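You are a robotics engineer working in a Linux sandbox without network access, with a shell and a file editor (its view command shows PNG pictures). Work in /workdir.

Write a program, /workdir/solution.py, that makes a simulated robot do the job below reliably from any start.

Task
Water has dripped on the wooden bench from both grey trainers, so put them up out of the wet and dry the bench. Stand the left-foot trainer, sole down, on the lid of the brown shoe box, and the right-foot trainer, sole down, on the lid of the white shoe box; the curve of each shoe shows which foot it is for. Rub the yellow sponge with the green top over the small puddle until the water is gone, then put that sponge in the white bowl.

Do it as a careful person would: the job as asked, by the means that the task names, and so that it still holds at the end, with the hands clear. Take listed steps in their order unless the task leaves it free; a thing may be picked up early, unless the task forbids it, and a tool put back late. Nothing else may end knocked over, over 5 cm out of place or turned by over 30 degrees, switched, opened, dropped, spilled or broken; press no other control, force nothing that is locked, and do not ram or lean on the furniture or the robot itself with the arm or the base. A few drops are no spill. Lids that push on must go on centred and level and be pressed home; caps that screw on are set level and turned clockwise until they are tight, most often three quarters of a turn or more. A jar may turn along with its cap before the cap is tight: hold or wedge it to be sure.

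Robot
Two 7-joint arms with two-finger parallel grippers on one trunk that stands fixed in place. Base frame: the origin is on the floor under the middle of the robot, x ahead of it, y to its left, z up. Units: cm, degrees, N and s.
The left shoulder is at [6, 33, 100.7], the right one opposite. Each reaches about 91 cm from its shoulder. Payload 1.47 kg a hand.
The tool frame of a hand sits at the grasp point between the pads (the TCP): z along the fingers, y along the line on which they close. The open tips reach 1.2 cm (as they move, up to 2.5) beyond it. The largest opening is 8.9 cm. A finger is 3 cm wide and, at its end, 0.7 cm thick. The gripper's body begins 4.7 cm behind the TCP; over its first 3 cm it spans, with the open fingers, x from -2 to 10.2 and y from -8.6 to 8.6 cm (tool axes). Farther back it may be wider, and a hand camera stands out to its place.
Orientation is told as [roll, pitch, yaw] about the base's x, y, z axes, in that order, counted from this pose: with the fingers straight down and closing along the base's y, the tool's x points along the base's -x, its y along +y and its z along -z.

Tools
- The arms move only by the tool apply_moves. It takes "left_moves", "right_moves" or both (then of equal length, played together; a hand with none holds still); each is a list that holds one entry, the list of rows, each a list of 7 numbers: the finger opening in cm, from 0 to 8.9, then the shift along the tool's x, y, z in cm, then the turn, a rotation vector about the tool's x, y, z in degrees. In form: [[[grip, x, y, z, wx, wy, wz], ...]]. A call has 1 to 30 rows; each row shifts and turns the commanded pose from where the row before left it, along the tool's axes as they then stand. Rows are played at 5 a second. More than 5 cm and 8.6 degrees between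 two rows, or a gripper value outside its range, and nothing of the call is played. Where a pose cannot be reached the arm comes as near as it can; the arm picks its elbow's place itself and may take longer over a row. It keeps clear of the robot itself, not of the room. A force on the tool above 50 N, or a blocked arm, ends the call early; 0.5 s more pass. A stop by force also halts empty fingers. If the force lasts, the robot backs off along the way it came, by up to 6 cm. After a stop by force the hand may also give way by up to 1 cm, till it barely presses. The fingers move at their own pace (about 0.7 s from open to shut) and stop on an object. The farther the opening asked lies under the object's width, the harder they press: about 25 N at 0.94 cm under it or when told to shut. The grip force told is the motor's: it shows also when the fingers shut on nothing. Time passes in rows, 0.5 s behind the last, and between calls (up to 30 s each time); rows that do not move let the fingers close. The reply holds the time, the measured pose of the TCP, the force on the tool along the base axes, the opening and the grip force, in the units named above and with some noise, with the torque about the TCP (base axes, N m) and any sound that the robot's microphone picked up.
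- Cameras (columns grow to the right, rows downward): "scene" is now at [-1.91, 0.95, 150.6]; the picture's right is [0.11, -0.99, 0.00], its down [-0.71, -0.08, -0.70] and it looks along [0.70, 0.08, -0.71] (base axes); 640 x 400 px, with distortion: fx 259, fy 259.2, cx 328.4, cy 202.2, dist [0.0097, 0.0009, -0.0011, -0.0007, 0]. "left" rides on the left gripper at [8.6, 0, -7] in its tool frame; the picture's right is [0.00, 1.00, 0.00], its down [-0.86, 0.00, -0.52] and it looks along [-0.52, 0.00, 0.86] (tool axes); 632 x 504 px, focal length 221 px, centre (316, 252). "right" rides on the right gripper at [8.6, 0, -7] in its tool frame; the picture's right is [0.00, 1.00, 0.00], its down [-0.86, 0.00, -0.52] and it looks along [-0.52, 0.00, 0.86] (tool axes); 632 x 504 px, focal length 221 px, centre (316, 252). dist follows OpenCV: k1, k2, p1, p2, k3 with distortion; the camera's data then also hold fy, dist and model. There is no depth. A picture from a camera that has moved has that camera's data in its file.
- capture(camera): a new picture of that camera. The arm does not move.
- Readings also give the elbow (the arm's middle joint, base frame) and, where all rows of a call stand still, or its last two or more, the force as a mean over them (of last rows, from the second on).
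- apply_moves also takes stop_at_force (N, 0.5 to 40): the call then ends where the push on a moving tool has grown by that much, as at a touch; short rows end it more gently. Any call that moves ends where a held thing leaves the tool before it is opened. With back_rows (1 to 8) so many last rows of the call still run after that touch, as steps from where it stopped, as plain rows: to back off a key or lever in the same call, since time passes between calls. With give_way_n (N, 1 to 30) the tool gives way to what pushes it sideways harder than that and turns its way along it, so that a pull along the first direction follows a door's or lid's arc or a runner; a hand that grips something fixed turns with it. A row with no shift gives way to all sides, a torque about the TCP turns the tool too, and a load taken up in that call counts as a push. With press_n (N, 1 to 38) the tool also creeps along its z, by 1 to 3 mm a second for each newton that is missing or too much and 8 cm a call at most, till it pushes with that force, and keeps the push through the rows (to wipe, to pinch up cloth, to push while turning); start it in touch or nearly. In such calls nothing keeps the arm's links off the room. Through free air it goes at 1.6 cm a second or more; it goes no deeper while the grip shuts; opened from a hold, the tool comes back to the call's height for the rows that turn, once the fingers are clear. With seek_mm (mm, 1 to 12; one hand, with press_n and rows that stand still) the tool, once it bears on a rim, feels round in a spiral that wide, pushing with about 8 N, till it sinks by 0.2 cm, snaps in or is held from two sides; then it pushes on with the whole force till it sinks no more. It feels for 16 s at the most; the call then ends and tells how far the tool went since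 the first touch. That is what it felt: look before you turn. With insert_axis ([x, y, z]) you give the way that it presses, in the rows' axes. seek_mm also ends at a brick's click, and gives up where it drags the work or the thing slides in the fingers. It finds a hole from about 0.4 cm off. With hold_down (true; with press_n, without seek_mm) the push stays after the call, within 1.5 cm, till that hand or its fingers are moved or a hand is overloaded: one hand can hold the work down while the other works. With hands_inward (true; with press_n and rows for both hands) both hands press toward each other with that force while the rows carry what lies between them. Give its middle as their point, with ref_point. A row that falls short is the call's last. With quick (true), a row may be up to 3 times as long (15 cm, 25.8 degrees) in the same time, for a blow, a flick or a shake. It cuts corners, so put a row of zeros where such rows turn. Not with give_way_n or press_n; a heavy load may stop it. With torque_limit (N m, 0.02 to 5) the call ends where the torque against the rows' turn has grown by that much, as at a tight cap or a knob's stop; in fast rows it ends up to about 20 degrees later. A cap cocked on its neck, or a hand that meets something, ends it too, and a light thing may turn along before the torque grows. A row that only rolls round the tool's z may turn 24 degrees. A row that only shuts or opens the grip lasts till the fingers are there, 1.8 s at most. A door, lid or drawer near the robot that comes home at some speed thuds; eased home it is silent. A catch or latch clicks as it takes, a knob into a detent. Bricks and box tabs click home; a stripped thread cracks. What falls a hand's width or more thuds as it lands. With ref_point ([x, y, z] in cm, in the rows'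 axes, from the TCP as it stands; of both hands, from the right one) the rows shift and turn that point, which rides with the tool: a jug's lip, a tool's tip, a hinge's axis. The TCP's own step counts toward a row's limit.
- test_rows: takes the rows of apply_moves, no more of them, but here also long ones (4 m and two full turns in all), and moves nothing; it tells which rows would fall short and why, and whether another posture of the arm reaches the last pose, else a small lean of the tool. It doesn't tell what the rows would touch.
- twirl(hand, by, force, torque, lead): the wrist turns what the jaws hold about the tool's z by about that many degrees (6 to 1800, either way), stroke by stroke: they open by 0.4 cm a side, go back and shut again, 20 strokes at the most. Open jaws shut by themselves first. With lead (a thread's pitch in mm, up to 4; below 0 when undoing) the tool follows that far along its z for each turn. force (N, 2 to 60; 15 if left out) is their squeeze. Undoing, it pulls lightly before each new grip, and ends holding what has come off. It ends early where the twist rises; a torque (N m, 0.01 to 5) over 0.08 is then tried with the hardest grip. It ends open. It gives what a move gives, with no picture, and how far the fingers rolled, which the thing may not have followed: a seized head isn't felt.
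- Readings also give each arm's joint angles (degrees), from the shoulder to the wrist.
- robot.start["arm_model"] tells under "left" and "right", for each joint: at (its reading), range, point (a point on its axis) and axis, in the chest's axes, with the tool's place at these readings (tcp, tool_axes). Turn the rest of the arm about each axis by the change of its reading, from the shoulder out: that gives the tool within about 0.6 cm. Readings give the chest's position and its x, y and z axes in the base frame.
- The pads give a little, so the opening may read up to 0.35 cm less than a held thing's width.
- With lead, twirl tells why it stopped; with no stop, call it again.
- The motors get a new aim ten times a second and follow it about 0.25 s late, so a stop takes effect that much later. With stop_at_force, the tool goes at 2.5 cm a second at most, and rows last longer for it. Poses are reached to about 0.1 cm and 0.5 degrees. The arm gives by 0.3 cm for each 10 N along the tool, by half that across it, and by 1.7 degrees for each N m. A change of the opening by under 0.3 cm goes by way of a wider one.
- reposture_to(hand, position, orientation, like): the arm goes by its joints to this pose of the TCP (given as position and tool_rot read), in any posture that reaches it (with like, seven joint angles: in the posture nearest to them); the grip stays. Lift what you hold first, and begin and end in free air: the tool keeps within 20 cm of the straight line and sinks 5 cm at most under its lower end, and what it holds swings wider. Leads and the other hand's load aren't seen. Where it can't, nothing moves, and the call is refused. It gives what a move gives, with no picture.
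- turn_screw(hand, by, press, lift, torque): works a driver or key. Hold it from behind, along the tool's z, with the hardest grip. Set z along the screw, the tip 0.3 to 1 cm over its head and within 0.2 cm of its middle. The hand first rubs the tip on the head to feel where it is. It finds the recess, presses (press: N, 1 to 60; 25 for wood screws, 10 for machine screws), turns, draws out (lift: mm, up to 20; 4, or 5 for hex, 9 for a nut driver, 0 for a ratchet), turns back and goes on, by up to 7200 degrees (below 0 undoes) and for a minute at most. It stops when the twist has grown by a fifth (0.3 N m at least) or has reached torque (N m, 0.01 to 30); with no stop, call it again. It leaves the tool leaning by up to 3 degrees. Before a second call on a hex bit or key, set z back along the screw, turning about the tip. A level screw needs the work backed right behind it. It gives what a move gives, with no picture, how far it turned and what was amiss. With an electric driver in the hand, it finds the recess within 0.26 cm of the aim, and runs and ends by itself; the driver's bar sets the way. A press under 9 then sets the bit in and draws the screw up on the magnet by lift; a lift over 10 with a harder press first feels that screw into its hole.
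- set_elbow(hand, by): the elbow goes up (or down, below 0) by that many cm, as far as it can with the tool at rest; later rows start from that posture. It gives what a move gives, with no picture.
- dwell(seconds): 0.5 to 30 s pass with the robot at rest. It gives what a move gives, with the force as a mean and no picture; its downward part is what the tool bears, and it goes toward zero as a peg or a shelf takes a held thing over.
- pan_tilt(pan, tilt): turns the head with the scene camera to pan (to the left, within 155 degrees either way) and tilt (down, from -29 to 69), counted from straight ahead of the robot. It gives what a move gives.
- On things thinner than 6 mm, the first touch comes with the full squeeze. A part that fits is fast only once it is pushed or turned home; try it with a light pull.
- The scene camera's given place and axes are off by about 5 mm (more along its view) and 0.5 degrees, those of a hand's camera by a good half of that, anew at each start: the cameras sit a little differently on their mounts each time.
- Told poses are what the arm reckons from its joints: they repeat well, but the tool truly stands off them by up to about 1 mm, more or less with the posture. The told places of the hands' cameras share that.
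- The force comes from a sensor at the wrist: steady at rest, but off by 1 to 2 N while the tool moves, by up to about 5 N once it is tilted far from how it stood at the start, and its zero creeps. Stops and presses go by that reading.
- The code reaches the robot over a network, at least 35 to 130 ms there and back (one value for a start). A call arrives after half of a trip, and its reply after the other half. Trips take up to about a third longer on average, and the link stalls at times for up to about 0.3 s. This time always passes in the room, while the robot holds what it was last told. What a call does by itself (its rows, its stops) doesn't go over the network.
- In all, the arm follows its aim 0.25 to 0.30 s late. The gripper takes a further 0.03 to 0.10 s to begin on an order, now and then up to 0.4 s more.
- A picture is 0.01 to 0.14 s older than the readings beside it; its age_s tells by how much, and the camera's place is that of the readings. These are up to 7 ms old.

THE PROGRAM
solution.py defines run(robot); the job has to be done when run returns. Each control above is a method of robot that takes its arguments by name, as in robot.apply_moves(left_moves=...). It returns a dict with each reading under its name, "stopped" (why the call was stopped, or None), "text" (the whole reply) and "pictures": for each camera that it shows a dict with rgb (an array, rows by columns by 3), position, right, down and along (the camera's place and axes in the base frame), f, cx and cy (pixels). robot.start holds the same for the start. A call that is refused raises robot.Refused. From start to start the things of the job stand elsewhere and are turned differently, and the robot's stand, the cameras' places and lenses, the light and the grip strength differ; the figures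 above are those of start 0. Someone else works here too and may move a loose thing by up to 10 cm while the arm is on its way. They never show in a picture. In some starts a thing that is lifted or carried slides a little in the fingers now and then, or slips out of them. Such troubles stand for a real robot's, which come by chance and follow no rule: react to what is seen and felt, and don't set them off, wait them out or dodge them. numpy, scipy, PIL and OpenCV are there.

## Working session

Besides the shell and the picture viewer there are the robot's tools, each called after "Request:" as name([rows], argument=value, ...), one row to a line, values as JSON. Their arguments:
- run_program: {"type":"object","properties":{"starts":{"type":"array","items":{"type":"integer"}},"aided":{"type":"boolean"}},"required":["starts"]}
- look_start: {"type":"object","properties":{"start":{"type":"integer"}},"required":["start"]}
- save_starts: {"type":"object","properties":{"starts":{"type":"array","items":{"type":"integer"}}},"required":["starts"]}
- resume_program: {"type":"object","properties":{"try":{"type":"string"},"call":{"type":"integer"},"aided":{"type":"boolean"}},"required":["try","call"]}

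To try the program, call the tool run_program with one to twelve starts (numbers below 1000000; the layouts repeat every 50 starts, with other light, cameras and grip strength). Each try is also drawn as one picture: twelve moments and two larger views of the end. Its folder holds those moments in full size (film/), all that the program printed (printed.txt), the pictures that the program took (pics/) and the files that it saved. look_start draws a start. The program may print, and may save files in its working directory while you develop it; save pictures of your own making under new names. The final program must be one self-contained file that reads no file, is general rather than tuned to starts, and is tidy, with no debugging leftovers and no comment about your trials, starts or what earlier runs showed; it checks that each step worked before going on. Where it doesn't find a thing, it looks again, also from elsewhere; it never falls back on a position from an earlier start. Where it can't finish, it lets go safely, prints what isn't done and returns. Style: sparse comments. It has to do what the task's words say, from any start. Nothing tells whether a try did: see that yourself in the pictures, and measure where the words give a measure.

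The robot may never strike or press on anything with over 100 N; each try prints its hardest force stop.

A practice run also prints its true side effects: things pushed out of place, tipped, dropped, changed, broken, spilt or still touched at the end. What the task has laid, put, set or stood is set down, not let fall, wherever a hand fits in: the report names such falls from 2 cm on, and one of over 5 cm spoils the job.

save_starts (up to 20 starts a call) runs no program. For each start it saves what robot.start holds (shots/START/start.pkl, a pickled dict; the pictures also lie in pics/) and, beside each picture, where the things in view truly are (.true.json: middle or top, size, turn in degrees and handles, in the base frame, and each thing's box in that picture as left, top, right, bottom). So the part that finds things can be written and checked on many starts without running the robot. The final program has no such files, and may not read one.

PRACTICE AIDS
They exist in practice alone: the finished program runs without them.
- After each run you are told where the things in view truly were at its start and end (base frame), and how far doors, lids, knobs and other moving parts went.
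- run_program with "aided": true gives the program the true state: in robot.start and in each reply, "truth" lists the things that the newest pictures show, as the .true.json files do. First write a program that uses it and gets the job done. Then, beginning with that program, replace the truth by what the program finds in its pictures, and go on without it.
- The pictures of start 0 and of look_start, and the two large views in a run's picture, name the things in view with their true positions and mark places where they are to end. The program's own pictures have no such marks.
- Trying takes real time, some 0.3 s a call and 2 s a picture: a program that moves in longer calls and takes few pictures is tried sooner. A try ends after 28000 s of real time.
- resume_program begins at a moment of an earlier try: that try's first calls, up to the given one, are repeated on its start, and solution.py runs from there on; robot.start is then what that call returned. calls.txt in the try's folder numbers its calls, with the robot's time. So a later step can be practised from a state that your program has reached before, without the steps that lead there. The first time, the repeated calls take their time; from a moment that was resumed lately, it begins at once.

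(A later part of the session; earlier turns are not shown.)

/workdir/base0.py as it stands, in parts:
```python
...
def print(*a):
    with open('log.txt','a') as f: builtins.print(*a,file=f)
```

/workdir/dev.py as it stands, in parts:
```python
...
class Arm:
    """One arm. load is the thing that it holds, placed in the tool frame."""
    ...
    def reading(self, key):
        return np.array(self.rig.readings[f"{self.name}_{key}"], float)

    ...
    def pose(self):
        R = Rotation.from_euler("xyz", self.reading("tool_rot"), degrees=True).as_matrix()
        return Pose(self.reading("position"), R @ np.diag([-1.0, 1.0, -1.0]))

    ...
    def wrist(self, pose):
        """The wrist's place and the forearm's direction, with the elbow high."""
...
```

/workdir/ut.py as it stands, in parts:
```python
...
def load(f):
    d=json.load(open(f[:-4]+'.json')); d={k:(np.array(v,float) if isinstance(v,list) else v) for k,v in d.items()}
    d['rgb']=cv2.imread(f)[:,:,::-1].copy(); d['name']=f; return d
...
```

```bash
cd /workdir && cat src/e_job.py; cat devlog.py mk.sh lg.sh sub.py rp.py
```

```text
# ---------------------------------------------------------------- the job

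HOMES = {"left trainer": "brown box", "right trainer": "white box"}
LEVELS = {"left trainer": (BENCH, LID), "right trainer": (BENCH, LID), "sponge": (BENCH, LID)}
ROUNDS = 16


class Job:
    def __init__(self, robot):
        self.rig = Rig(robot)
        self.arms = self.rig.arms
        self.first_views = [self.rig.view(arm.name, robot.start["pictures"][arm.name])
                            for arm in self.arms]
        self.things = {}
        self.held = None
        self.refuge = None
        self.tried = []
        self.puddle = None
        self.dry = False

    def others(self, *names):
        return [thing for name, thing in self.things.items() if name not in names]

    # Looking

    def find(self, name, view, anywhere=False):
        """Place a thing by a view, and tell whether it shows there."""
        known, others = None if anywhere else self.things[name], self.others(name)
        found = []
        if known:
            thing = fit(known, [view], others)
            if thing.seen > 0.3 and plausible(name, thing, view, others, expected=True):
                found.append(replace(thing, score=thing.score + 0.04))
        if not found or found[0].score < 0.8 or name == "sponge":
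            found += [thing for level in LEVELS.get(name, [BENCH])
                      for thing in search(name, view, others, level, known and known.pose.p)
                      if thing.seen > (0.5 if known else 0.75) and thing.score > 0.5
                      and plausible(name, thing, view, others)]
        best = max(found, key=lambda thing: thing.score, default=None)
        if best and best.score > 0.5:
            self.things[name] = best
        return best is not None and best.score > 0.5

    def follow(self, name, *looks):
        """Find a thing again by the first look that shows it, and tell whether it has stayed."""
        before = self.things[name].pose
        if not any(self.find(name, look()) for look in looks):
            raise Trouble(f"the {name} is out of sight")
        now = self.things[name].pose
        swing = wrap(now.heading - before.heading, 360 if name in HOMES else 180)
        if name not in HOMES:
            self.things[name] = replace(self.things[name],
                                        pose=standing(*now.p, before.heading + swing))
        return np.linalg.norm(now.p - before.p) < 1.8 and (name == "bowl" or abs(swing) < 8)

    def viewpoints(self):
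        for pan in (0, 30, -30):
            yield self.rig.overview(pan)
        for arm in self.arms:
            for y in (45, 12):
                arm.move(hand_pose((42, y * arm.side, 122), 0, 35))
                yield arm.look()
            self.rig.park()

    def survey(self):
        """Look over the bench until all that the next step needs has been seen."""
        self.rig.park()
        missing = list(SHAPES)
        for view in self.viewpoints():
            missing = [name for name in missing
                       if not (name in self.things and self.find(name, view))
                       and not self.find(name, view, anywhere=True)]
            needed = self.pending()[0][1] if self.pending() else ()
            lacking = [name for name in missing if name in needed]
            if self.first_views and all(name in self.things for name in HOMES):
                self.sort_out()
            if "puddle" in needed and self.puddle is None:
                self.puddle = find_puddle(view, self.others())
                lacking += ["puddle"] * (self.puddle is None)
            if not lacking:
                return self.rig.park()
        raise Trouble(f"the {lacking[0]} is not to be seen")

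    def sort_out(self):
        """With the hands' first pictures, tell the feet apart and true up the head camera."""
        views, self.first_views = self.first_views, None
        left, right = (sum(leftness(self.things[name], view, self.others(name)) for view in views)
                       for name in HOMES)
        if right > left:
            self.swap_trainers()
        shifts = []
        for (name, thing), view in product(self.things.items(), views):
            closer = fit(thing, [view], self.others(name))
            if min(closer.score, closer.seen) > 0.7:
                shifts.append(closer.pose.p - thing.pose.p)
        if len(shifts) > 2:
            self.rig.head_offset = np.median(shifts, axis=0)
            self.things = {name: replace(thing, pose=thing.pose + self.rig.head_offset)
                           for name, thing in self.things.items()}

    def swap_trainers(self):
        trainers = [self.things.pop(name, None) for name in HOMES]
        for name, trainer in zip(HOMES, trainers[::-1]):
            if trainer:
                self.things[name] = replace(trainer, shape=SHAPES[name][0])

    def at_home(self, name):
        trainer, box = self.things.get(name), self.things.get(HOMES[name])
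        if not (trainer and box):
            return False
        offset = box.pose.local(trainer.pose.p) - BOX_SIZE[2] * Z
        across = abs(wrap(trainer.pose.heading - box.pose.heading, 180))
        return all(abs(offset) < (5, 5, 1.5)) and across < 35 and trainer.pose.tilt < 10

    def sponge_in_bowl(self):
        sponge, bowl = self.things.get("sponge"), self.things.get("bowl")
        return bool(sponge and bowl) and np.linalg.norm(sponge.middle - bowl.middle) < 5.5

    def pending(self):
        """What is left to do, in order: (description, the things it needs, action)."""
        steps = [(f"the {name} is not on the {box}", (name, box), partial(self.put_up, name))
                 for name, box in HOMES.items() if not self.at_home(name)]
        if not self.dry:
            steps.append(("the puddle is not wiped up", ("sponge", "puddle"), self.use_sponge))
        if not self.sponge_in_bowl():
            steps.append(("the sponge is not in the bowl", ("sponge", "bowl"), self.use_sponge))
        return steps

    # Taking and leaving

    def travel(self, arm, goal):
        low = [pose for pose in (arm.pose, goal) if pose.p[2] < TRAVEL_HEIGHT - 1]
        arm.move(*map(arm.raised, low), goal)

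    def choose(self, name, grips, places):
        """The arm and the grip, in the thing's frame, that best serve to take it and to leave it."""
        thing, options = self.things[name], []
        for cost, arm, hand in sorted(grips, key=lambda grip: grip[0]):
            cost += sum(hand.near(earlier, 2, 8) for earlier in self.tried)
            if all(cost < option[0] for option in options):
                load = replace(thing, pose=hand.inverse() @ thing.pose)
                onward = min((place[0] for place in places(arm, load)), default=30)
                options.append((cost + onward, arm, thing.pose.inverse() @ hand))
        return cheapest(options, f"no hand gets at the {name}")[1:]

    def pick(self, arm, name, grip, way_in, opening):
        """Close in on a thing, see that it is still there, and take it."""
        arm.move(self.things[name].pose @ (grip - way_in), pace=3)
        if not self.follow(name, arm.look):
            raise Trouble(f"the {name} has moved")
        hand = self.things[name].pose @ grip
        self.tried.append(hand)
        if arm.feel(hand, 4) and not arm.pose.near(hand, 1.0, 5):
            raise Trouble(f"the fingers meet something at the {name}")
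        arm.take(self.things[name], opening)
        del self.things[name]
        self.held, self.refuge = name, hand

    def release(self, arm):
        self.things[self.held] = replace(arm.load, pose=self.settled(arm.pose @ arm.load.pose))
        arm.let_go(COLLAR_OPENING if self.held in HOMES else arm.load.shape.size[1] + 1.0)

    @staticmethod
    def settled(pose):
        return standing(*pose.p[:2], LID if pose.p[2] > LID - 3 else BENCH, pose.heading)

    def free_hands(self):
        """Set down on the bench what a hand still holds."""
        for arm in self.arms:
            if arm.load:
                self.travel(arm, self.refuge + 4 * Z)
                arm.feel(self.refuge - Z, 4)
                self.release(arm)

    # The trainers

    def put_up(self, name):
        box = HOMES[name]
        arm, grip = self.choose(name, collar_grips(self.arms, self.things[name], self.others(name)),
                                lambda arm, load: lid_places(arm, load, self.things[box]))
        self.travel(arm, self.things[name].pose @ grip + 16 * Z)
        view = arm.look()
        self.follow(name, lambda: view)
        trainer = self.things[name]
        if leftness(trainer, view, self.others(name)) * trainer.shape.outer < -0.03:
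            self.swap_trainers()
            raise Trouble("this trainer is for the other foot")
        arm.opening = COLLAR_OPENING
        self.pick(arm, name, grip, 3 * grip.R[:, 2] - 3.5 * Z, 0)

        arm.move(arm.pose + (LID + 6 - trainer.pose.p[2]) * Z, pace=2.5)
        self.check_hold(arm, arm.look())
        place = self.lid_place(arm, box)
        sag = shortfall(arm.pose.world(arm.load.points())[:, 2].min(), LID + 4)
        arm.move(*[arm.pose + sag * Z] * int(sag > 0), place + [-17, 0, 7], pace=3.5)
        view = arm.look()
        self.check_hold(arm, view)
        self.follow(box, lambda: view, self.rig.overview)
        for _ in range(3):
            place = self.lid_place(arm, box)
            arm.move(place + 3.5 * Z, pace=3)
            if self.follow(box, self.rig.overview, arm.look):
                break
        else:
            raise Trouble(f"the {box} keeps moving")
        if not arm.feel(place - 2 * Z, 4) or not arm.pose.near(place, 2.5, 5):
            raise Trouble(f"the {name} does not come to rest on the lid")
        self.release(arm)
        out = arm.pose - 3 * arm.pose.R[:, 2] + 3.5 * Z
        arm.move(out, out + [-9, 0, 7], pace=2)
        self.follow(name, arm.look, self.rig.overview)

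    def lid_place(self, arm, box):
        return cheapest(lid_places(arm, arm.load, self.things[box]),
                        f"the {box} is out of the {arm.name} arm's reach")[1]

    def check_hold(self, arm, view):
        """See how the load hangs in the fingers now."""
        hand = arm.pose
        load = replace(arm.load, pose=hand @ arm.load.pose)
        load = fit(load, [view.with_blockers(arm.finger_pieces())], freedom=FREE)
        if load.score > 0.55:
            arm.load = replace(load, pose=hand.inverse() @ load.pose)
        return load

    # The sponge

    def use_sponge(self):
        arm = self.take_sponge()
        if not self.dry:
            self.wipe(arm)
        self.put_in_bowl(arm)

    def bowl_places(self, arm, load):
        if "bowl" not in self.things:
            return []
        return bowl_places(arm, load, self.things["bowl"], self.others("bowl", "sponge"))

    def take_sponge(self):
        grips = list(sponge_grips(self.arms, self.things["sponge"], self.others("sponge")))
        if not grips:
            self.draw_out_sponge()
            grips = sponge_grips(self.arms, self.things["sponge"], self.others("sponge"))
        arm, grip = self.choose("sponge", grips, self.bowl_places)
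        self.rig.park(but=arm)
        shape = self.things["sponge"].shape
        arm.opening = shape.size[1] + SPONGE_SLACK
        self.travel(arm, self.things["sponge"].pose @ grip + 16 * Z)
        self.follow("sponge", arm.look)
        sponge = self.things["sponge"]
        if (sponge.shape is not shape
                or arm.room(sponge.pose @ grip, arm.opening, self.others("sponge")) < 0.3):
            raise Trouble("the sponge does not lie as it seemed")
        self.pick(arm, "sponge", grip, -4.5 * Z, shape.size[1] - SPONGE_SQUEEZE)
        return arm

    def draw_out_sponge(self):
        sponge = self.things["sponge"]
        _, arm, hand, shift = cheapest(drags(self.arms, sponge, self.others("sponge")),
                                       "no hand gets at the sponge")
        self.travel(arm, hand + 12 * Z)
        if not self.follow("sponge", arm.look):
            raise Trouble("the sponge has moved")
        hand += self.things["sponge"].pose.p - sponge.pose.p
        arm.opening = DRAG_OPENING
        arm.move(hand + 2.5 * Z, pace=2.5)
        if not self.follow("sponge", arm.look):
            raise Trouble("the sponge has moved")
        if not arm.feel(hand - 1.5 * Z, 3):
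            raise Trouble("the fingers do not feel the sponge")
        arm.move(arm.pose + shift, pace=0.8)
        arm.move(arm.pose + 12 * Z, pace=3)
        self.follow("sponge", arm.look, self.rig.overview)

    def wipe(self, arm):
        middle = self.puddle.mean(axis=0)
        hand = cheapest(bench_places(arm, arm.load, middle, self.others()),
                        "the puddle is out of reach")[1]
        self.refuge = hand
        lookout = hand + [0, 15 * arm.side, 14]
        self.travel(arm, lookout)
        water = self.water_left(arm)
        water = water if len(water) > len(self.puddle) / 2 else self.puddle
        for force in (5, 6, 7, 8):
            shifts = strokes(hand @ arm.load.pose, water)
            arm.move(hand + shifts[0] + 3 * Z)
            if not arm.feel(hand + shifts[0] - Z, 3):
                raise Trouble("the sponge does not bear on the bench")
            start = arm.pose - shifts[0]
            arm.move(*(start + shift for shift in shifts[1:]), pace=2, press_n=force,
                     insert_axis=(-Z @ start.R).tolist())
            arm.move(arm.pose + 3 * Z, lookout, pace=3.5)
            water = self.water_left(arm)
            if len(water) == 0:
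                self.dry = True
                return
        raise Trouble("water is left on the bench")

    def water_left(self, arm):
        """The points about the puddle that look wet from the hand and are not seen dry from the head."""
        close, far = (wetness(view, self.others()) for view in (arm.look(), self.rig.overview()))
        distance = cKDTree(self.puddle).query(BENCH_GRID, distance_upper_bound=5)[0]
        if np.isnan(close[distance < 0.1]).mean() > 0.1:
            raise Trouble("the puddle's place is hidden")
        confirmed = ndimage.binary_dilation(~(far < 0.4 * WET), iterations=3)
        wet = (close > 0.8 * WET) & confirmed & (distance < 5)
        return BENCH_GRID[ndimage.binary_opening(wet, np.ones((2, 2)))]

    def put_in_bowl(self, arm):
        def plan():
            return cheapest(self.bowl_places(arm, arm.load), "the sponge needs another grip")[1:]

        hand, depth = plan()
        self.travel(arm, hand + turn(Z, hand.heading) @ [-20, 0, TRAVEL_HEIGHT - hand.p[2]])
        self.follow("bowl", arm.look, self.rig.overview)
        for _ in range(3):
            hand, depth = plan()
            arm.move(over_rim(hand, depth), pace=3)
            if self.follow("bowl", arm.look, self.rig.overview):
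                break
        else:
            raise Trouble("the bowl keeps moving")
        if arm.feel(hand - 0.4 * Z, 2.5) and not arm.pose.near(hand, 2, 5):
            raise Trouble("the sponge meets something over the bowl")
        self.release(arm)
        out = over_rim(hand, depth)
        arm.move(out, out + turn(Z, hand.heading) @ [-6, 0, 6], pace=2)
        self.follow("sponge", arm.look, self.rig.overview)


def run(robot):
    job = Job(robot)
    for rounds_left in range(ROUNDS, -1, -1):
        try:
            job.free_hands()
            job.survey()
            steps = job.pending()
            if not steps:
                print("Both trainers are up, the bench is dry and the sponge is in the bowl.")
                return
            if rounds_left:
                steps[0][2]()
        except Trouble as trouble:
            print(f"Setback: {trouble}.")
    print("Not done: " + "; ".join(step[0] for step in job.pending()) + ".")


# ---- development logging
import pickle as _pk, traceback as _tb
_REC=[]; _TR={}
def _log(*a):
    with open('log.txt','a') as f: print(*a,file=f)
def _ps(P): return '(%.1f %.1f %.1f h%.0f t%.0f)'%(*P.p,P.heading,min(P.tilt,180-P.tilt))
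_call=Rig.call
def _c(self,control,**k):
    try: r=_call(self,control,**k)
    except Trouble as t: _log('REFUSED',t); raise
    _REC.append((control,k,{a:b for a,b in r.items() if a!='pictures'}))
    s='#%d %.1fs %s'%(len(_REC),self.readings['time_s'],k.get('camera',control))
    for a in self.arms:
        if a.name+'_moves' in k: s+=' %s n%d %s F%s o%s/%s'%(a.name,len(k[a.name+'_moves'][0]),_ps(a.pose),r[a.name+'_ft_force'],r[a.name+'_opening'],r[a.name+'_finger_force'])
    extra=[l[:90] for l in r.get('text','').split('\n') if l and not l.startswith(('time_s','left_','right_','chest','head','stopped'))]
    _log(s,(r.get('stopped') or '')[:90],*(extra if control!='capture' else []))
    for t in r.get('truth',[]):
        if t['name'] in('trainer','sponge','serving bowl','box lid'):
            key=(t['name'],t['centre'][1]>0 if t['name'] in('trainer','box lid') else 0)
            if key not in _TR or np.linalg.norm(np.subtract(t['centre'],_TR[key]))>0.4: _TR[key]=t['centre']; _log('      TRUE',t['name'],t['centre'],t.get('yaw'))
    return r
Rig.call=_c
_find=Job.find
def _f(self,name,view,anywhere=False):
    old=self.things.get(name); ok=_find(self,name,view,anywhere); t=self.things.get(name)
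    _log('    find',name,'ANY' if anywhere else '',(_ps(t.pose)+' s%.2f v%.2f'%(t.score,t.seen)+(' d%.1f'%np.linalg.norm(t.pose.p-old.pose.p) if old else '')+(' SIDE' if t.shape.size[2]==6.2 else '')) if ok else 'MISS'); return ok
Job.find=_f
_ch=Job.check_hold
def _h(self,arm,view):
    old=arm.pose@arm.load.pose; t=_ch(self,arm,view); _log('    hold',_ps(old),'->',_ps(t.pose),'s%.2f v%.2f'%(t.score,t.seen)); return t
Job.check_hold=_h
_wl=Job.water_left
def _w(self,*a):
    w=_wl(self,*a); _log('    water',len(w),w.mean(0).round(1) if len(w) else '','of',len(self.puddle),self.puddle.mean(0).round(1)); return w
Job.water_left=_w
_ti=Trouble.__init__
def _t(self,*a): _ti(self,*a); _log('TROUBLE',*a)
Trouble.__init__=_t
_run=run
def run(robot):
    try: _run(robot)
    except Exception: _log(_tb.format_exc()); print(_tb.format_exc()[-400:])
    _pk.dump(({a:b for a,b in robot.start.items() if a!='pictures'},_REC),open('rec.pkl','wb'))
cd /workdir; cat src/[a-e]_*.py > dev.py
if [ "$1" = final ]; then cp dev.py solution.py; else cat dev.py devlog.py > solution.py; fi
python3 -c "import solution"
sed -E 's/ ?(left|right) joints allow.*//; s/apply_moves //; s/stopped in row ([0-9]+) \((left|right) hand\): the force on the tool changed.*/TOUCH\1/; s/, /,/g; s/^ +/ /' runs/$1/log.txt | grep -vE 'find.* d0\.[0-3]$'
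def sub(f,*pairs):
    f='/workdir/src/'+{'a':'a_geom','b':'b_see','c':'c_arm','d':'d_plan','e':'e_job'}[f]+'.py'
    s=open(f).read()
    for a,b in pairs:
        assert s.count(a)==1,(s.count(a),a)
        s=s.replace(a,b)
    open(f,'w').write(s)
def between(f,a,b,new):
    f='/workdir/src/'+{'a':'a_geom','b':'b_see','c':'c_arm','d':'d_plan','e':'e_job'}[f]+'.py'
    s=open(f).read(); i=s.index(a); j=s.index(b,i) if b else len(s)
    open(f,'w').write(s[:i]+new+s[j:])
import pickle,glob,os,sys,types,numpy as np,cv2,ut,io,contextlib,re
import dev
def _plain(t): return (getattr(t.shape,'outer',0),tuple(t.shape.size),t.shape.outlines[0][1][0],t.pose.p.copy(),t.pose.R.copy())
def _thing(n,d):
    if d[0]: sh=dev.TRAINERS['left' if d[0]>0 else 'right']
    else: sh=min(dev.SHAPES[n or 'sponge'],key=lambda s:np.abs(np.subtract(s.size,d[1])).sum())
    return dev.Thing(sh,dev.Pose(d[3],d[4]))
class Bot:
    class Refused(Exception): pass
    def __init__(s,run):
        st,s.rec=pickle.load(open(f'runs/{run}/rec.pkl','rb')); s.i=0; s.k=0
        s.files=[f for f in sorted(glob.glob(f'runs/{run}/pics/*.png')) if '/000_' not in f]
        s.start=dict(st,pictures={c:ut.load(f'runs/{run}/pics/000_{c}.png') for c in('scene','left','right')})
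    def __getattr__(s,n):
        def f(**k):
            c,k0,r=s.rec[s.i]; s.i+=1; assert c==n and k0.get('camera')==k.get('camera'),(c,n)
            if n=='capture': r=dict(r,pictures={k['camera']:ut.load(s.files[s.k])}); s.k+=1
            return r
        return f
def states(run):
    p=f'runs/{run}/states.pkl'; q=f'v/st_{run}.pkl'
    for f in(p,q):
        if os.path.exists(f): return pickle.load(open(f,'rb'))
    m=types.ModuleType('m'); sys.modules['m']=m; exec(open(f'runs/{run}/solution.py').read().split('# ---- development')[0],m.__dict__)
    bot=Bot(run); S=[]; look=m.Rig.look
    def lk(self,cam): v=look(self,cam); v.tag=(bot.i,bot.k-1,cam); return v
    m.Rig.look=lk
    def snap(job,kind,name,view,anyw=False): S.append(dict(kind=kind,name=name,any=anyw,tag=view.tag,readings={a:b for a,b in job.rig.readings.items() if a not in('pictures','arm_model')},things={n:_plain(t) for n,t in job.things.items()},loads=[a.load and _plain(a.load) for a in job.arms],offset=job.rig.head_offset.copy(),puddle=job.puddle))
    f0,h0=m.Job.find,m.Job.check_hold
    m.Job.find=lambda j,n,v,anywhere=False:(snap(j,'find',n,v,anywhere),f0(j,n,v,anywhere))[1]
    m.Job.check_hold=lambda j,a,v:(snap(j,'hold',a.name,v),h0(j,a,v))[1]
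    try:
        with contextlib.redirect_stdout(io.StringIO()): m.run(bot)
    except Exception as e: print(run,'replay ended',bot.i,len(bot.rec),repr(e)[:80])
    pickle.dump(S,open(q,'wb')); return S
_J={}
def setup(run,s):
    if run not in _J: _J.clear(); b=Bot(run); _J[run]=b,dev.Job(b)
    b,job=_J[run]; job.rig.readings.update(s['readings']); job.rig.head_offset=s['offset']; job.puddle=s['puddle']
    job.things={n:_thing(n,d) for n,d in s['things'].items()}
    for a,l in zip(job.arms,s['loads']): a.load=l and _thing(None,l)
    pic=ut.load(b.files[s['tag'][1]]); return job,job.rig.view(s['tag'][2],pic),pic['rgb'][...,::-1].copy()
def draw(im,v,t,col):
    for pieces,_ in t.shape.outlines: cv2.drawContours(im,cv2.findContours(v.mask([t.pose.world(p) for p in pieces]),0,1)[0],-1,col,1)
def tile(o,cols,w=480,f='v/a.png'):
    o=[cv2.resize(i,(w,int(w*.78)),interpolation=cv2.INTER_AREA) for i in o]; o+=[o[0]*0]*(-len(o)%cols)
    cv2.imwrite(f,np.vstack([np.hstack(o[i:i+cols]) for i in range(0,len(o),cols)]))
def show(run,call,name=None,maps=()):
    s=[s for s in states(run) if s['tag'][0]==call and name in(None,s['name'])][-1]
    job,v,im=setup(run,s); cv2.drawContours(im,cv2.findContours(v.hidden,1,1)[0],-1,(255,120,0),1)
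    if s['kind']=='hold': t=job.check_hold(job.arms[s['name']=='right'],v); ok=True
    else:
        ok=job.find(s['name'],v,s['any']); t=job.things.get(s['name'])
        if t and not ok: t=dev.fit(t,[v],job.others(s['name']))
    if t: draw(im,v,t,(0,255,0) if ok else (0,0,255))
    cv2.putText(im,'%s #%d %s %.2f %.2f'%(run[9:],call,s['name'],t.score if t else 0,t.seen if t else 0),(4,22),0,.7,(0,255,255),2)
    return [im]+[cv2.cvtColor((255*np.clip(v.maps[m],0,1)).astype(np.uint8),cv2.COLOR_GRAY2BGR) for m in maps]
```

```bash
cd /workdir && ls runs | tail -8; ls runs/011_start60 runs/011_start60/film; sh lg.sh 011_start50 | cut -c1-130 | head -120; nproc
```

```text
010_start50
010_start54
010_start60
010_start69
011_start50
011_start54
011_start60
011_start69
runs/011_start60:
calls.txt
film
film.png
log.txt
pics
printed.txt
rec.pkl
solution.py

runs/011_start60/film:
00_0s.png
01_46s.png
02_82s.png
03_114s.png
04_155s.png
05_216s.png
06_283s.png
07_338s.png
08_386s.png
09_438s.png
10_504s.png
11_552s.png
#1 6.7s left n30 (30.1 49.3 118.9 h33 t0) F[0.1,0.2,-0.6] o8.88/0.0 right n30 (30.3 -49.2 120.4 h-32 t0) F[0.4,0.7,0.2] o8.88/0.1 
 TRUE trainer [54.4,46.4,83.8] -3.0
 TRUE box lid [82.0,31.0,88.2] -90.0
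 TRUE trainer [53.7,-34.5,83.8] -166.0
 TRUE box lid [82.0,-23.0,88.2] -90.0
 TRUE sponge [70.4,7.2,79.6] None
 TRUE serving bowl [85.0,4.0,82.0] -90.0
#2 8.5s left n6 (29.0 56.0 120.0 h75 t0) F[0.2,0.2,-0.2] o8.88/0.0 right n6 (29.1 -56.1 119.9 h-75 t0) F[0.1,0.1,-0.2] o8.88/0.0 
#3 9.7s pan_tilt 
#4 9.7s scene 
 find brown box ANY (83.1 32.3 78.0 h92 t0) s0.60 v1.00
 find white box ANY (81.7 -22.3 78.0 h89 t0) s0.91 v1.00
 find bowl ANY (84.7 4.9 78.0 h18 t0) s0.94 v1.00
 find sponge ANY (69.0 7.9 78.0 h92 t0) s0.95 v1.00 SIDE
 find left trainer ANY (53.3 -33.6 78.0 h-76 t0) s0.94 v1.00
 find right trainer ANY (55.2 47.8 78.0 h86 t0) s0.92 v1.00
#5 14.8s left n13 (58.3 39.3 100.3 h92 t31) F[-0.3,-0.3,-0.2] o8.88/0.1 
#6 14.8s left 
 find left trainer  (54.4 46.2 78.0 h88 t0) s0.92 v0.90 d0.6
#7 16.7s left n5 (57.7 37.7 90.4 h94 t31) F[-0.2,-0.2,-0.4] o4.99/0.1 
#8 16.7s left 
#9 20.6s left n14 (58.1 39.3 84.5 h94 t31) F[-0.2,0.3,0.0] o4.99/0.0 TOUCH14
#10 21.9s left n1 (58.1 39.2 84.5 h94 t31) F[1.1,-1.9,-0.4] o1.15/27.4 
#11 24.3s left n9 (58.2 39.1 102.5 h94 t31) F[0.2,0.1,-3.3] o1.15/27.8 
 TRUE trainer [54.8,46.3,102.1] -4.0
#12 24.3s left 
 hold (54.5 46.3 96.0 h88 t0) -> (54.8 46.5 96.5 h87 t1) s0.62 v0.48
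#13 30.2s left n25 (59.0 35.9 103.3 h-63 t29) F[-0.7,-0.2,-2.9] o1.15/27.8 
 TRUE trainer [65.3,31.0,103.0] -158.0
#14 30.2s left 
 hold (65.8 31.2 97.4 h-67 t6) -> (65.2 32.3 97.4 h-68 t4) s0.82 v0.49
 find brown box  MISS
#15 30.2s scene 
 find brown box  (82.9 31.5 78.0 h90 t0) s0.50 v0.52 d0.4
#16 32.7s left n7 (75.8 35.1 99.8 h-72 t25) F[0.5,-0.1,-2.5] o1.12/27.9 
 TRUE trainer [81.4,29.5,99.5] -165.0
#17 32.7s scene 
 find brown box  (83.3 31.3 78.0 h92 t0) s0.73 v0.58 d0.4
#18 35.1s left n12 (75.7 35.2 97.3 h-71 t25) F[-0.1,0.2,-3.5] o1.04/27.6 TOUCH8
 TRUE trainer [81.2,29.5,97.1] -166.0
#19 36.3s left n1 (75.8 35.2 97.4 h-72 t25) F[0.2,-0.1,-0.1] o4.96/0.2 
 TRUE trainer [81.5,29.9,95.7] -158.0
#20 39.3s left n12 (66.3 36.2 110.6 h-71 t25) F[0.2,0.3,-0.5] o4.96/0.1 
#21 39.3s left 
 find left trainer  (81.5 29.5 90.0 h-66 t0) s0.57 v0.93 d1.9
#22 45.1s left n24 (29.0 56.0 120.0 h75 t0) F[0.4,-0.1,-0.2] o8.88/0.1 
#23 45.1s scene 
 find brown box  MISS
 find brown box ANY MISS
 find sponge  (68.6 6.7 78.0 h90 t0) s0.97 v1.00 d0.2 SIDE
#24 49.5s right n14 (55.3 -27.2 100.4 h-83 t32) F[0.2,-0.2,0.2] o8.88/0.0 
#25 49.5s right 
 find right trainer  (54.0 -34.8 78.0 h-76 t0) s0.89 v0.91 d1.0
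#26 51.4s right n5 (55.3 -25.8 90.4 h-82 t31) F[0.5,-0.1,0.2] o4.99/0.1 
#27 51.4s right 
#28 53.8s right n14 (55.6 -26.2 87.9 h-82 t31) F[0.1,0.2,-0.2] o4.99/0.0 TOUCH8
TROUBLE the fingers meet something at the right trainer
#29 58.1s right n18 (28.9 -56.1 120.0 h-75 t0) F[0.2,0.7,-0.2] o8.88/0.0 
#30 58.1s scene 
 find brown box  MISS
 find brown box ANY MISS
 find sponge  (68.9 6.7 78.0 h90 t0) s0.99 v1.00 d0.3 SIDE
 find right trainer  (53.2 -34.9 78.0 h-78 t0) s1.01 v1.00 d0.8
#31 62.1s right n12 (47.9 -28.9 100.3 h-72 t32) F[0.3,0.2,0.2] o8.88/0.0 
#32 62.1s right 
 find right trainer  (54.0 -34.9 78.0 h-77 t0) s0.92 v0.90 d0.8
#33 64.0s right n5 (48.7 -27.4 90.4 h-71 t32) F[0.1,0.4,0.1] o4.99/0.1 
#34 64.0s right 
#35 67.6s right n14 (48.6 -29.0 84.3 h-71 t31) F[0.1,0.0,0.1] o4.99/0.0 
#36 68.8s right n1 (48.6 -29.0 84.4 h-71 t31) F[-2.0,0.7,2.0] o1.31/26.9 
 TRUE trainer [54.0,-34.6,84.2] -166.0
#37 71.2s right n9 (48.5 -29.0 102.4 h-71 t31) F[0.1,-0.1,-2.7] o1.31/27.3 
 TRUE trainer [53.9,-34.6,102.1] -166.0
#38 71.2s right 
 hold (53.9 -34.9 95.9 h-77 t0) -> (54.4 -34.9 95.7 h-76 t4) s0.69 v0.49
#39 77.3s right n25 (65.2 -31.5 104.2 h81 t31) F[0.5,0.4,-2.3] o1.31/26.7 
 TRUE trainer [63.5,-23.8,103.5] -16.0
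#40 77.3s right 
 hold (63.6 -23.6 97.1 h73 t1) -> (63.4 -23.5 97.1 h74 t1) s0.79 v0.50
 find white box  (81.1 -22.5 78.0 h90 t0) s0.83 v0.56 d1.1
#41 79.7s right n7 (82.1 -30.4 100.4 h82 t32) F[0.6,0.1,-2.1] o1.31/27.1 
 TRUE trainer [80.2,-22.8,99.8] -15.0
#42 79.7s scene 
 find white box  (81.7 -23.5 78.0 h88 t0) s1.01 v0.58 d1.2
#43 82.7s right n12 (82.1 -30.5 96.4 h82 t32) F[0.6,0.4,-1.6] o1.28/27.0 TOUCH11
 TRUE trainer [80.1,-22.8,95.8] -15.0
#44 83.9s right n1 (82.1 -30.5 96.4 h82 t32) F[0.5,0.4,0.8] o5.04/0.1 
#45 86.9s right n12 (72.0 -31.6 109.4 h82 t32) F[0.3,0.4,0.2] o5.04/0.2 
#46 86.9s right 
#47 92.9s right n25 (29.0 -56.0 120.1 h-75 t0) F[0.5,0.3,0.3] o8.88/0.0 
#48 92.9s scene 
 find brown box  MISS
 find brown box ANY MISS
 find white box  MISS
 find white box ANY MISS
 find sponge  (68.8 6.7 78.0 h90 t0) s0.99 v1.00 d0.1 SIDE
 find right trainer  (78.6 -23.0 90.0 h79 t0) s0.76 v1.00 d1.4
#49 100.4s left n27 (68.9 7.6 99.9 h-90 t22) F[-0.3,0.2,-0.4] o4.96/0.2 
#50 100.4s left 
 find sponge  (70.3 7.3 78.0 h91 t0) s0.70 v1.00 d1.6
TROUBLE the sponge does not lie as it seemed
#51 107.4s left n28 (28.8 55.9 120.0 h75 t0) F[0.0,0.0,-0.5] o8.88/0.0 
#52 107.4s scene 
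 find brown box  MISS
 find brown box ANY MISS
 find white box  MISS
 find white box ANY MISS
 find sponge  (70.4 6.9 78.0 h88 t0) s0.96 v1.00 d0.4
#53 113.6s left n20 (71.5 6.8 95.8 h-0 t32) F[0.2,-0.4,-0.7] o8.88/0.0 
#54 113.6s left 
#55 115.9s left n5 (71.5 7.2 86.6 h-0 t32) F[0.3,-0.1,-0.6] o2.03/0.1 
#56 115.9s left 
#57 119.0s left n9 (71.5 7.2 83.7 h0 t32) F[0.0,0.0,1.8] o2.03/0.1 TOUCH9
#58 121.6s left n10 (64.5 7.2 83.7 h0 t33) F[1.6,-0.4,2.0] o2.03/0.1 
 TRUE sponge [63.7,7.1,79.6] None
#59 123.4s left n6 (64.5 7.1 95.6 h0 t32) F[-0.2,-0.2,-0.4] o2.03/0.0 
#60 123.4s left 
 find sponge  MISS
#61 123.4s scene 
 find sponge  (61.7 6.6 78.0 h90 t0) s0.94 v1.00 d8.8 SIDE
2
```

View /workdir/start0/pics/000_scene.png

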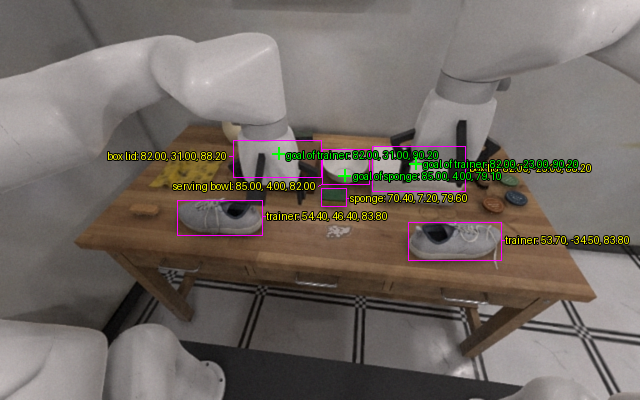

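View /workdir/runs/011_start60/film.png

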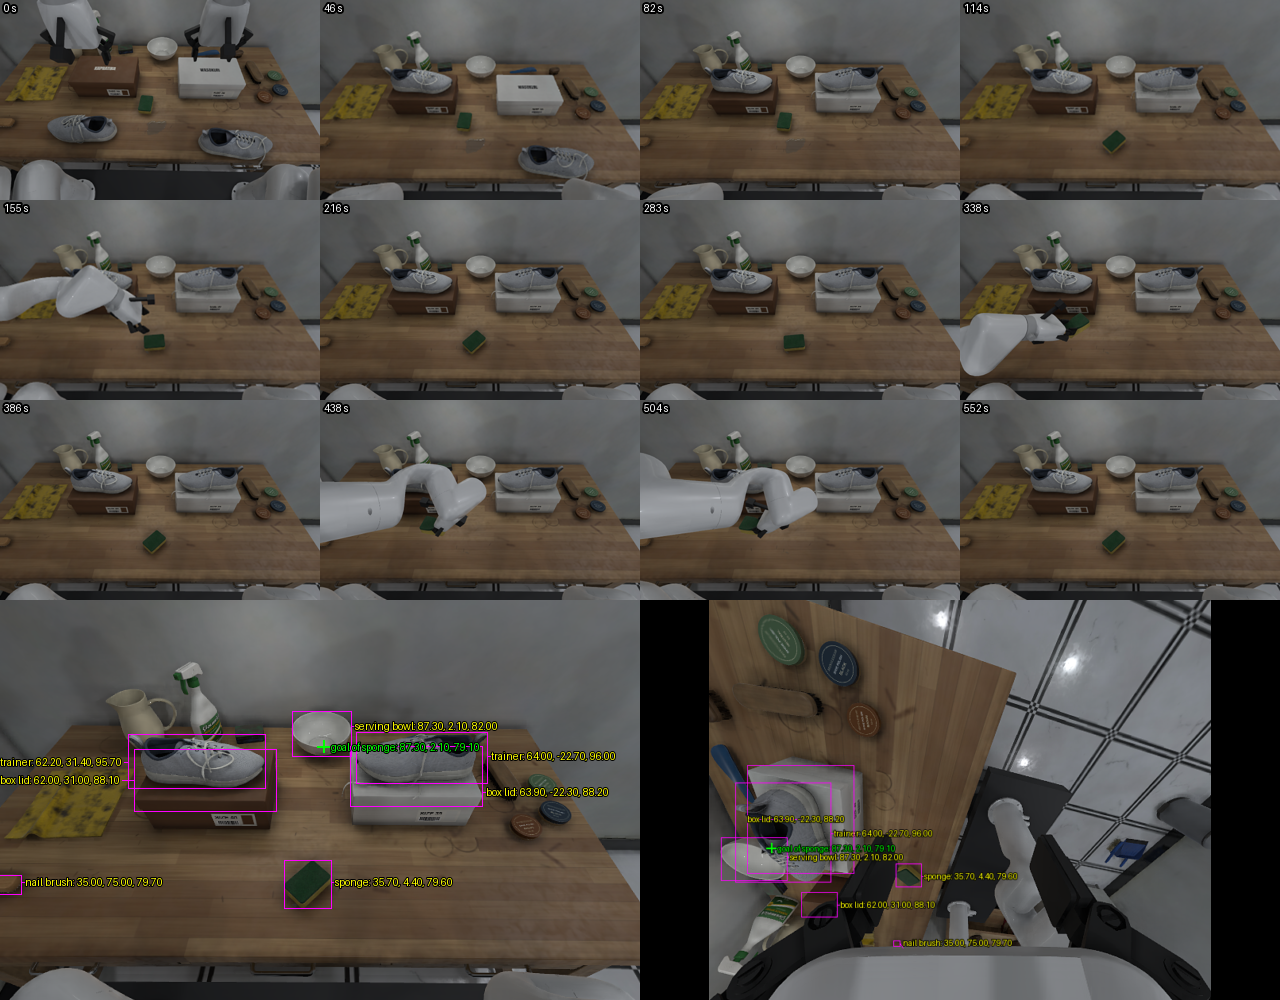

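```bash
cd /workdir; sh lg.sh 011_start60 | cut -c1-120 | sed -n '1,112p' | grep -v "find.*box.*MISS"
```

```text
#1 6.8s left n30 (29.7 50.1 120.1 h33 t0) F[0.0,-0.2,0.2] o8.87/0.1 right n30 (30.2 -48.9 119.9 h-33 t0) F[0.3,-0.1,0.1]
 TRUE trainer [32.3,37.1,83.8] -3.0
 TRUE box lid [62.0,31.0,88.2] -90.0
 TRUE trainer [26.4,-30.4,83.8] 177.0
 TRUE box lid [62.0,-23.0,88.2] -90.0
 TRUE sponge [47.0,9.6,79.6] None
 TRUE serving bowl [87.3,2.1,82.0] 87.0
#2 8.6s left n6 (29.0 56.0 120.1 h75 t0) F[-0.3,-0.1,0.0] o8.87/0.1 right n6 (29.0 -56.0 120.1 h-75 t0) F[-0.2,-0.1,0.1]
#3 9.8s pan_tilt 
#4 9.8s scene 
 find brown box ANY (62.5 31.6 78.0 h88 t0) s0.66 v1.00
 find white box ANY (62.0 -22.7 78.0 h89 t0) s0.97 v1.00
 find bowl ANY (87.5 2.3 78.0 h16 t0) s0.92 v1.00
 find sponge ANY (47.3 10.1 78.0 h-6 t0) s0.96 v1.00
 find left trainer ANY (32.7 37.7 78.0 h87 t0) s0.93 v1.00
 find right trainer ANY (26.5 -30.0 78.0 h-94 t0) s0.86 v1.00
#5 15.2s left n11 (28.6 31.0 100.3 h82 t32) F[-0.4,-0.2,0.1] o8.87/0.1 
#6 15.2s left 
 find left trainer  (32.7 37.1 78.0 h88 t0) s0.85 v0.90 d0.6
#7 17.1s left n5 (28.9 28.7 90.5 h82 t31) F[-0.2,0.2,0.1] o5.0/0.2 
#8 17.1s left 
#9 20.9s left n14 (28.6 30.6 84.4 h82 t31) F[-0.2,0.1,0.0] o5.0/0.0 
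#10 22.1s left n1 (28.5 30.6 84.5 h82 t31) F[-3.0,0.3,3.4] o1.31/25.2 
 TRUE trainer [32.6,37.2,84.3] -2.0
#11 24.5s left n9 (28.5 30.4 102.5 h82 t31) F[-0.1,0.1,-3.0] o1.27/25.6 
 TRUE trainer [32.5,37.0,102.4] -2.0
#12 24.5s left 
 hold (32.7 37.2 96.1 h88 t0) -> (33.4 37.3 97.2 h88 t4) s0.69 v0.46
#13 31.1s left n29 (50.1 38.4 102.8 h-100 t31) F[-0.2,0.2,-2.4] o1.23/25.1 
 TRUE trainer [46.1,31.7,102.3] 179.0
#14 31.1s left 
 hold (45.7 31.6 97.0 h-92 t1) -> (45.7 31.4 97.1 h-92 t2) s0.76 v0.45
 find brown box  (61.8 31.1 78.0 h90 t0) s0.96 v0.50 d1.0
#15 33.4s left n7 (65.8 38.1 99.4 h-98 t31) F[-0.4,-0.2,-2.3] o1.23/25.9 
 TRUE trainer [62.1,31.3,98.7] -179.0
#16 33.4s scene 
 find brown box  (63.4 31.7 78.0 h91 t0) s0.79 v0.63 d1.7
#17 35.9s left n12 (65.8 38.1 96.5 h-98 t31) F[0.2,-0.2,-1.9] o1.2/25.4 TOUCH9
 TRUE trainer [62.1,31.3,95.9] -179.0
#18 37.1s left n1 (65.8 38.1 96.5 h-98 t31) F[0.4,-0.3,0.5] o5.0/0.1 
#19 40.1s left n12 (56.1 39.4 109.6 h-98 t31) F[-0.1,0.4,0.0] o5.0/0.0 
#20 40.1s left 
 find left trainer  (61.9 31.5 90.0 h-89 t0) s0.90 v0.89 d0.5
#21 46.3s left n27 (28.9 56.0 120.0 h75 t0) F[-0.4,-0.3,-0.2] o8.87/0.0 
#22 46.3s scene 
 find left trainer  (62.8 32.1 90.0 h-90 t0) s0.81 v1.00 d1.1
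#23 50.5s right n13 (23.1 -22.8 100.4 h-88 t32) F[-0.4,0.0,-0.4] o8.87/0.2 
#24 50.5s right 
#25 52.3s right n5 (23.4 -21.4 90.5 h-87 t31) F[0.1,0.2,-0.3] o5.0/0.1 
#26 52.3s right 
#27 56.1s right n14 (22.8 -23.2 84.4 h-87 t31) F[-0.4,0.2,-0.5] o5.0/0.1 
#28 57.3s right n1 (22.8 -23.1 84.4 h-87 t31) F[-0.7,1.5,-0.5] o1.52/25.0 
#29 59.7s right n9 (22.9 -23.0 102.4 h-87 t31) F[-0.2,0.0,-3.3] o1.44/25.3 
 TRUE trainer [26.3,-30.2,102.3] 176.0
#30 59.7s right 
 hold (26.3 -30.3 96.1 h-93 t1) -> (26.9 -29.0 95.9 h-88 t7) s0.58 v0.48
#31 66.4s right n29 (48.8 -29.6 102.9 h93 t39) F[-1.3,0.3,-0.7] o1.37/25.0 
 TRUE trainer [45.4,-22.3,103.5] -4.0
 TRUE box lid [63.8,-22.3,88.2] -90.0
#32 66.4s right 
 hold (45.2 -22.7 97.1 h90 t1) -> (45.7 -21.4 98.0 h86 t8) s0.79 v0.48
 find white box  (64.4 -22.4 78.0 h90 t0) s0.98 v0.57 d2.2
#33 69.0s right n8 (68.1 -29.4 99.3 h97 t31) F[-0.4,-0.1,-1.6] o1.37/25.0 
 TRUE trainer [64.1,-22.5,98.9] 1.0
#34 69.0s scene 
 find white box  (64.2 -22.1 78.0 h90 t0) s1.02 v0.61 d0.4
#35 71.4s right n12 (68.0 -29.5 96.5 h97 t31) F[-0.6,0.4,-0.2] o1.37/24.8 TOUCH8
 TRUE trainer [64.0,-22.6,96.1] 1.0
#36 72.6s right n1 (68.0 -29.5 96.5 h97 t31) F[-0.6,0.0,0.9] o5.0/0.0 
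#37 75.6s right n12 (58.5 -30.9 109.5 h97 t31) F[-0.5,0.4,0.5] o5.0/0.0 
#38 75.6s right 
 find right trainer  (64.6 -22.8 90.0 h89 t0) s0.53 v0.84 d0.5
#39 82.0s right n27 (29.1 -56.0 120.2 h-75 t0) F[0.2,-0.2,0.0] o8.87/0.1 
#40 82.0s scene 
#41 88.5s left n19 (44.3 10.4 97.5 h-6 t43) F[-0.1,0.3,0.4] o7.81/0.1 
#42 88.5s left 
 find sponge  (46.9 9.4 78.0 h-5 t0) s0.73 v1.00 d0.8
#43 90.8s left n5 (44.0 9.7 86.0 h-5 t43) F[-0.1,0.1,0.5] o7.81/0.1 
#44 90.8s left 
#45 94.2s left n11 (43.8 9.6 81.5 h-5 t43) F[-0.3,0.2,0.3] o7.81/0.0 
#46 95.5s left n1 (43.8 9.6 81.6 h-5 t43) F[-1.5,0.6,3.3] o4.81/5.0 
#47 100.0s left n19 (33.1 21.5 95.5 h-44 t43) F[0.2,0.2,0.2] o4.77/4.4 
 TRUE sponge [35.6,18.9,93.2] None
#48 100.0s left 
#49 100.0s scene 
TROUBLE the puddle's place is hidden
#50 104.0s left n15 (33.2 6.6 85.6 h-44 t43) F[0.0,0.1,0.2] o4.77/4.8 
 TRUE sponge [35.7,4.1,83.2] None
#51 106.6s left n11 (33.3 6.6 81.7 h-44 t43) F[-0.4,0.7,1.7] o4.77/4.7 TOUCH11
 TRUE sponge [35.9,4.1,79.6] None
#52 107.6s left n1 (33.2 6.6 81.6 h-44 t43) F[-0.1,0.0,0.4] o6.95/0.0 
#53 113.9s left n28 (28.9 56.0 120.1 h75 t0) F[-0.2,-0.1,0.1] o8.87/0.0 
#54 113.9s scene 
 find sponge  (36.0 4.6 78.0 h-43 t0) s1.01 v1.00 d0.5
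#55 120.7s left n23 (33.7 6.6 97.4 h-44 t33) F[0.1,0.2,0.5] o7.75/0.0 
#56 120.7s left 
 find sponge  (35.6 4.2 78.0 h-44 t0) s0.70 v1.00 d0.6
#57 123.0s left n5 (33.6 6.1 86.0 h-44 t33) F[-0.1,-0.1,0.1] o7.75/0.3 
#58 123.0s left 
#59 126.1s left n10 (33.5 6.2 81.5 h-44 t33) F[-0.1,0.2,0.0] o7.75/0.0 
#60 127.3s left n1 (33.6 6.1 81.7 h-44 t33) F[-1.6,1.2,4.2] o4.81/5.6 
#61 132.2s left n19 (35.0 22.2 95.6 h-84 t33) F[-0.2,-0.2,0.2] o4.71/3.6 
```

```bash
cd /workdir && cat > t_elb.py <<'E'
import pickle,sys,numpy as np,dev,types
for run in sys.argv[1:]:
    st,rec=pickle.load(open(f'runs/{run}/rec.pkl','rb'))
    rig=types.SimpleNamespace(readings=dict(st)); arms=[dev.Arm(rig,'left'),dev.Arm(rig,'right')]
    for i,(c,k,r) in enumerate(rec[:62]):
        rig.readings.update(r)
        for a in arms:
            if a.name+'_moves' in k and len(k[a.name+'_moves'][0])>6:
                w,f=a.wrist(a.pose); e=w-35.1*f
                print(i+1,a.name[0],a.pose.p.round(0),round(a.pose.heading),'elb',a.reading('elbow').round(0),'model',e.round(0),a.reading('joint angles').round(0).astype(int))
E
python3 t_elb.py 011_start60 | cut -c1-150; cat armov.py | head -40
```

```text
1 l [ 30.  50. 120.] 33 elb [ -5.  34. 128.] model [ -4.  26. 136.] [ -6 -32 -18 105 -10 105   9]
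1 r [ 30. -49. 120.] -33 elb [ -5. -34. 128.] model [ -5. -26. 136.] [ -5 -32 -17 106  -9 105  11]
5 l [ 29.  31. 100.] 82 elb [-10.  27. 125.] model [ -3.  38. 135.] [-13 -43  33 144  -7  88  96]
9 l [29. 31. 84.] 82 elb [ -3.  26. 128.] model [  6.  33. 136.] [-17 -28  46 161  -6  59 111]
11 l [ 28.  30. 102.] 82 elb [-10.  26. 125.] model [ -3.  39. 136.] [-13 -43  33 141  -6  92  96]
13 l [ 50.  38. 103.] -100 elb [  5.  39. 130.] model [  9.  34. 138.] [  32  -15  -49  123   22   65 -121]
15 l [66. 38. 99.] -98 elb [ 22.  30. 126.] model [ 22.  37. 134.] [  25   26  -50   92   53   75 -133]
17 l [66. 38. 96.] -98 elb [ 23.  30. 125.] model [ 23.  38. 134.] [  24   28  -48   95   55   72 -136]
19 l [ 56.  39. 110.] -98 elb [ 10.  35. 130.] model [ 11.  35. 138.] [  32   -2  -52  103   30   75 -120]
21 l [ 29.  56. 120.] 75 elb [ -3.  34. 129.] model [ -1.  26. 137.] [ -8 -27 -24 101 -11 104  43]
23 r [ 23. -23. 100.] -88 elb [-13. -23. 122.] model [ -0. -40. 136.] [-17 -52  48 140   9 100 102]
27 r [ 23. -23.  84.] -87 elb [-10. -22. 123.] model [  7. -32. 136.] [-19 -43  67 158  21  72 110]
29 r [ 23. -23. 102.] -87 elb [-13. -24. 122.] model [ -1. -40. 136.] [-16 -51  45 137   7 102 101]
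31 r [ 49. -30. 103.] 93 elb [  2. -40. 129.] model [  5. -33. 138.] [  35  -23  -42  132   26   56 -107]
33 r [ 68. -29.  99.] 97 elb [ 23. -28. 125.] model [ 24. -35. 133.] [  28   29  -45   88   54   74 -124]
35 r [ 68. -30.  97.] 97 elb [ 24. -28. 124.] model [ 25. -35. 133.] [  27   30  -44   90   55   71 -126]
37 r [ 58. -31. 110.] 97 elb [ 12. -33. 130.] model [ 13. -34. 138.] [  35    2  -47  100   34   75 -112]
39 r [ 29. -56. 120.] -75 elb [ -3. -35. 129.] model [ -1. -27. 137.] [ -3 -27 -26 100 -13 105  44]
41 l [44. 10. 97.] -6 elb [ -4.  30. 128.] model [  4.  34. 136.] [ -1 -29  34 156 -23  11  51]
45 l [44. 10. 82.] -5 elb [  1.  13. 122.] model [ 17.  26. 134.] [-62 -42  99 158 -28 -23  78]
47 l [33. 21. 96.] -44 elb [-14.  54. 107.] model [-18.  33. 123.] [ 39 -84 -48 181 -43  40  -7]
50 l [33.  7. 86.] -44 elb [  5.  30. 130.] model [  9.  30. 136.] [  9 -10  31 176 -14 -31  12]
51 l [33.  7. 82.] -44 elb [ 14.  28. 129.] model [ 12.  27. 135.] [ 10   9  37 174   8 -46  -8]
53 l [ 29.  56. 120.] 75 elb [ -6.  43. 126.] model [ -1.  26. 137.] [ 27 -39 -40  99 -25 111  60]
55 l [34.  7. 97.] -44 elb [  2.  48. 126.] model [ -2.  40. 134.] [ 66 -41 -26 161 -34  28  24]
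59 l [34.  6. 82.] -44 elb [  8.  29. 130.] model [ 15.  25. 133.] [ -8  -3  50 170  -7 -22   6]
61 l [35. 22. 96.] -84 elb [  2.  62. 106.] model [ -4.  33. 135.] [ 73 -84 -63 155 -43  68 -37]
from ut import *
import pickle
def fk(m,q):
    R=np.eye(3); t=np.zeros(3); P=[];A=[]
    for a,p,d in zip(np.array(m['axis']),np.array(m['point']),np.array(q)-m['at']):
        P.append(R@p+t); A.append(R@a); r=Rot.from_rotvec(a*d,degrees=True).as_matrix(); t=t+R@(p-r@p); R=R@r
    return np.array(P)+[0,0,100.7],np.array(A)
if __name__=='__main__':
    o=[]
    for i in (7,16):
        s=pickle.load(open(f'shots/{i}/start.pkl','rb')); c=s['pictures']['scene']
        for n in('left','right'):
            P,A=fk(s['arm_model'][n],s[n+'_joint angles']); W=P[5]; f=A[4]*np.sign(A[4]@(W-P[3])); sd=np.cross(f,[0,0,1]); sd/=np.linalg.norm(sd)
            a,b=np.meshgrid(np.arange(-15,15,.1),np.arange(15,-40,-.1))
            u=proj(c,W+a[...,None]*sd+b[...,None]*f).astype(np.float32)
            im=np.clip(cv2.remap(c['rgb'],u[...,0],u[...,1],1)[...,::-1]*1.4,0,255).astype(np.uint8).copy(); im[::50,::5]=(0,0,255); im[::5,::50]=(0,0,255); cv2.circle(im,(150,150),4,(0,255,0),-1); o.append(im)
            v=c['position']-W; print(np.round([v@sd,v@f,v[2]]))
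    cv2.imwrite('v/a.png',np.hstack(o))
```

```bash
cd /workdir && grep -B9 "meet something" runs/011_*/log.txt | grep -E "TOUCH|stopped|find.*trainer|TROUBLE" | cut -c1-170; ls runs/011_start50/pics | head -30 | tr '\n' ' '
```

```text
runs/011_start50/log.txt-    find left trainer  (81.5 29.7 90.0 h-70 t0) s0.89 v1.00 d0.2
runs/011_start50/log.txt-    find right trainer  (53.0 -34.9 78.0 h-77 t0) s1.00 v1.00 d0.1
runs/011_start50/log.txt-    find right trainer  (54.0 -34.8 78.0 h-76 t0) s0.89 v0.91 d1.0
runs/011_start50/log.txt-    find right trainer  (54.0 -34.8 78.0 h-76 t0) s0.88 v0.71 d0.0
runs/011_start50/log.txt-#28 53.8s apply_moves right n14 (55.6 -26.2 87.9 h-82 t31) F[0.1, 0.2, -0.2] o4.99/0.0 stopped in row 8 (right hand): the force on the tool chang
runs/011_start50/log.txt:TROUBLE the fingers meet something at the right trainer
runs/011_start54/log.txt-    find right trainer  (55.3 -52.0 78.0 h-118 t0) s0.92 v1.00 d0.0
runs/011_start54/log.txt-    find left trainer  (54.0 29.7 78.0 h32 t0) s0.77 v0.90 d0.8
runs/011_start54/log.txt-    find left trainer  (54.0 29.8 78.0 h33 t0) s0.71 v0.71 d0.1
runs/011_start54/log.txt-#25 51.1s apply_moves left n14 (45.4 28.6 88.1 h26 t32) F[0.5, 0.3, 0.2] o4.97/0.1 stopped in row 8 (left hand): the force on the tool changed by
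runs/011_start54/log.txt:TROUBLE the fingers meet something at the left trainer
000_left.json 000_left.png 000_right.json 000_right.png 000_scene.json 000_scene.png 005_scene.json 005_scene.png 007_left.json 007_left.png 010_left.json 010_left.png 015_left.json 015_left.png 018_left.json 018_left.png 019_scene.json 019_scene.png 021_scene.json 021_scene.png 026_left.json 026_left.png 029_scene.json 029_scene.png 031_right.json 031_right.png 034_right.json 034_right.png 038_scene.json 038_scene.png 
```

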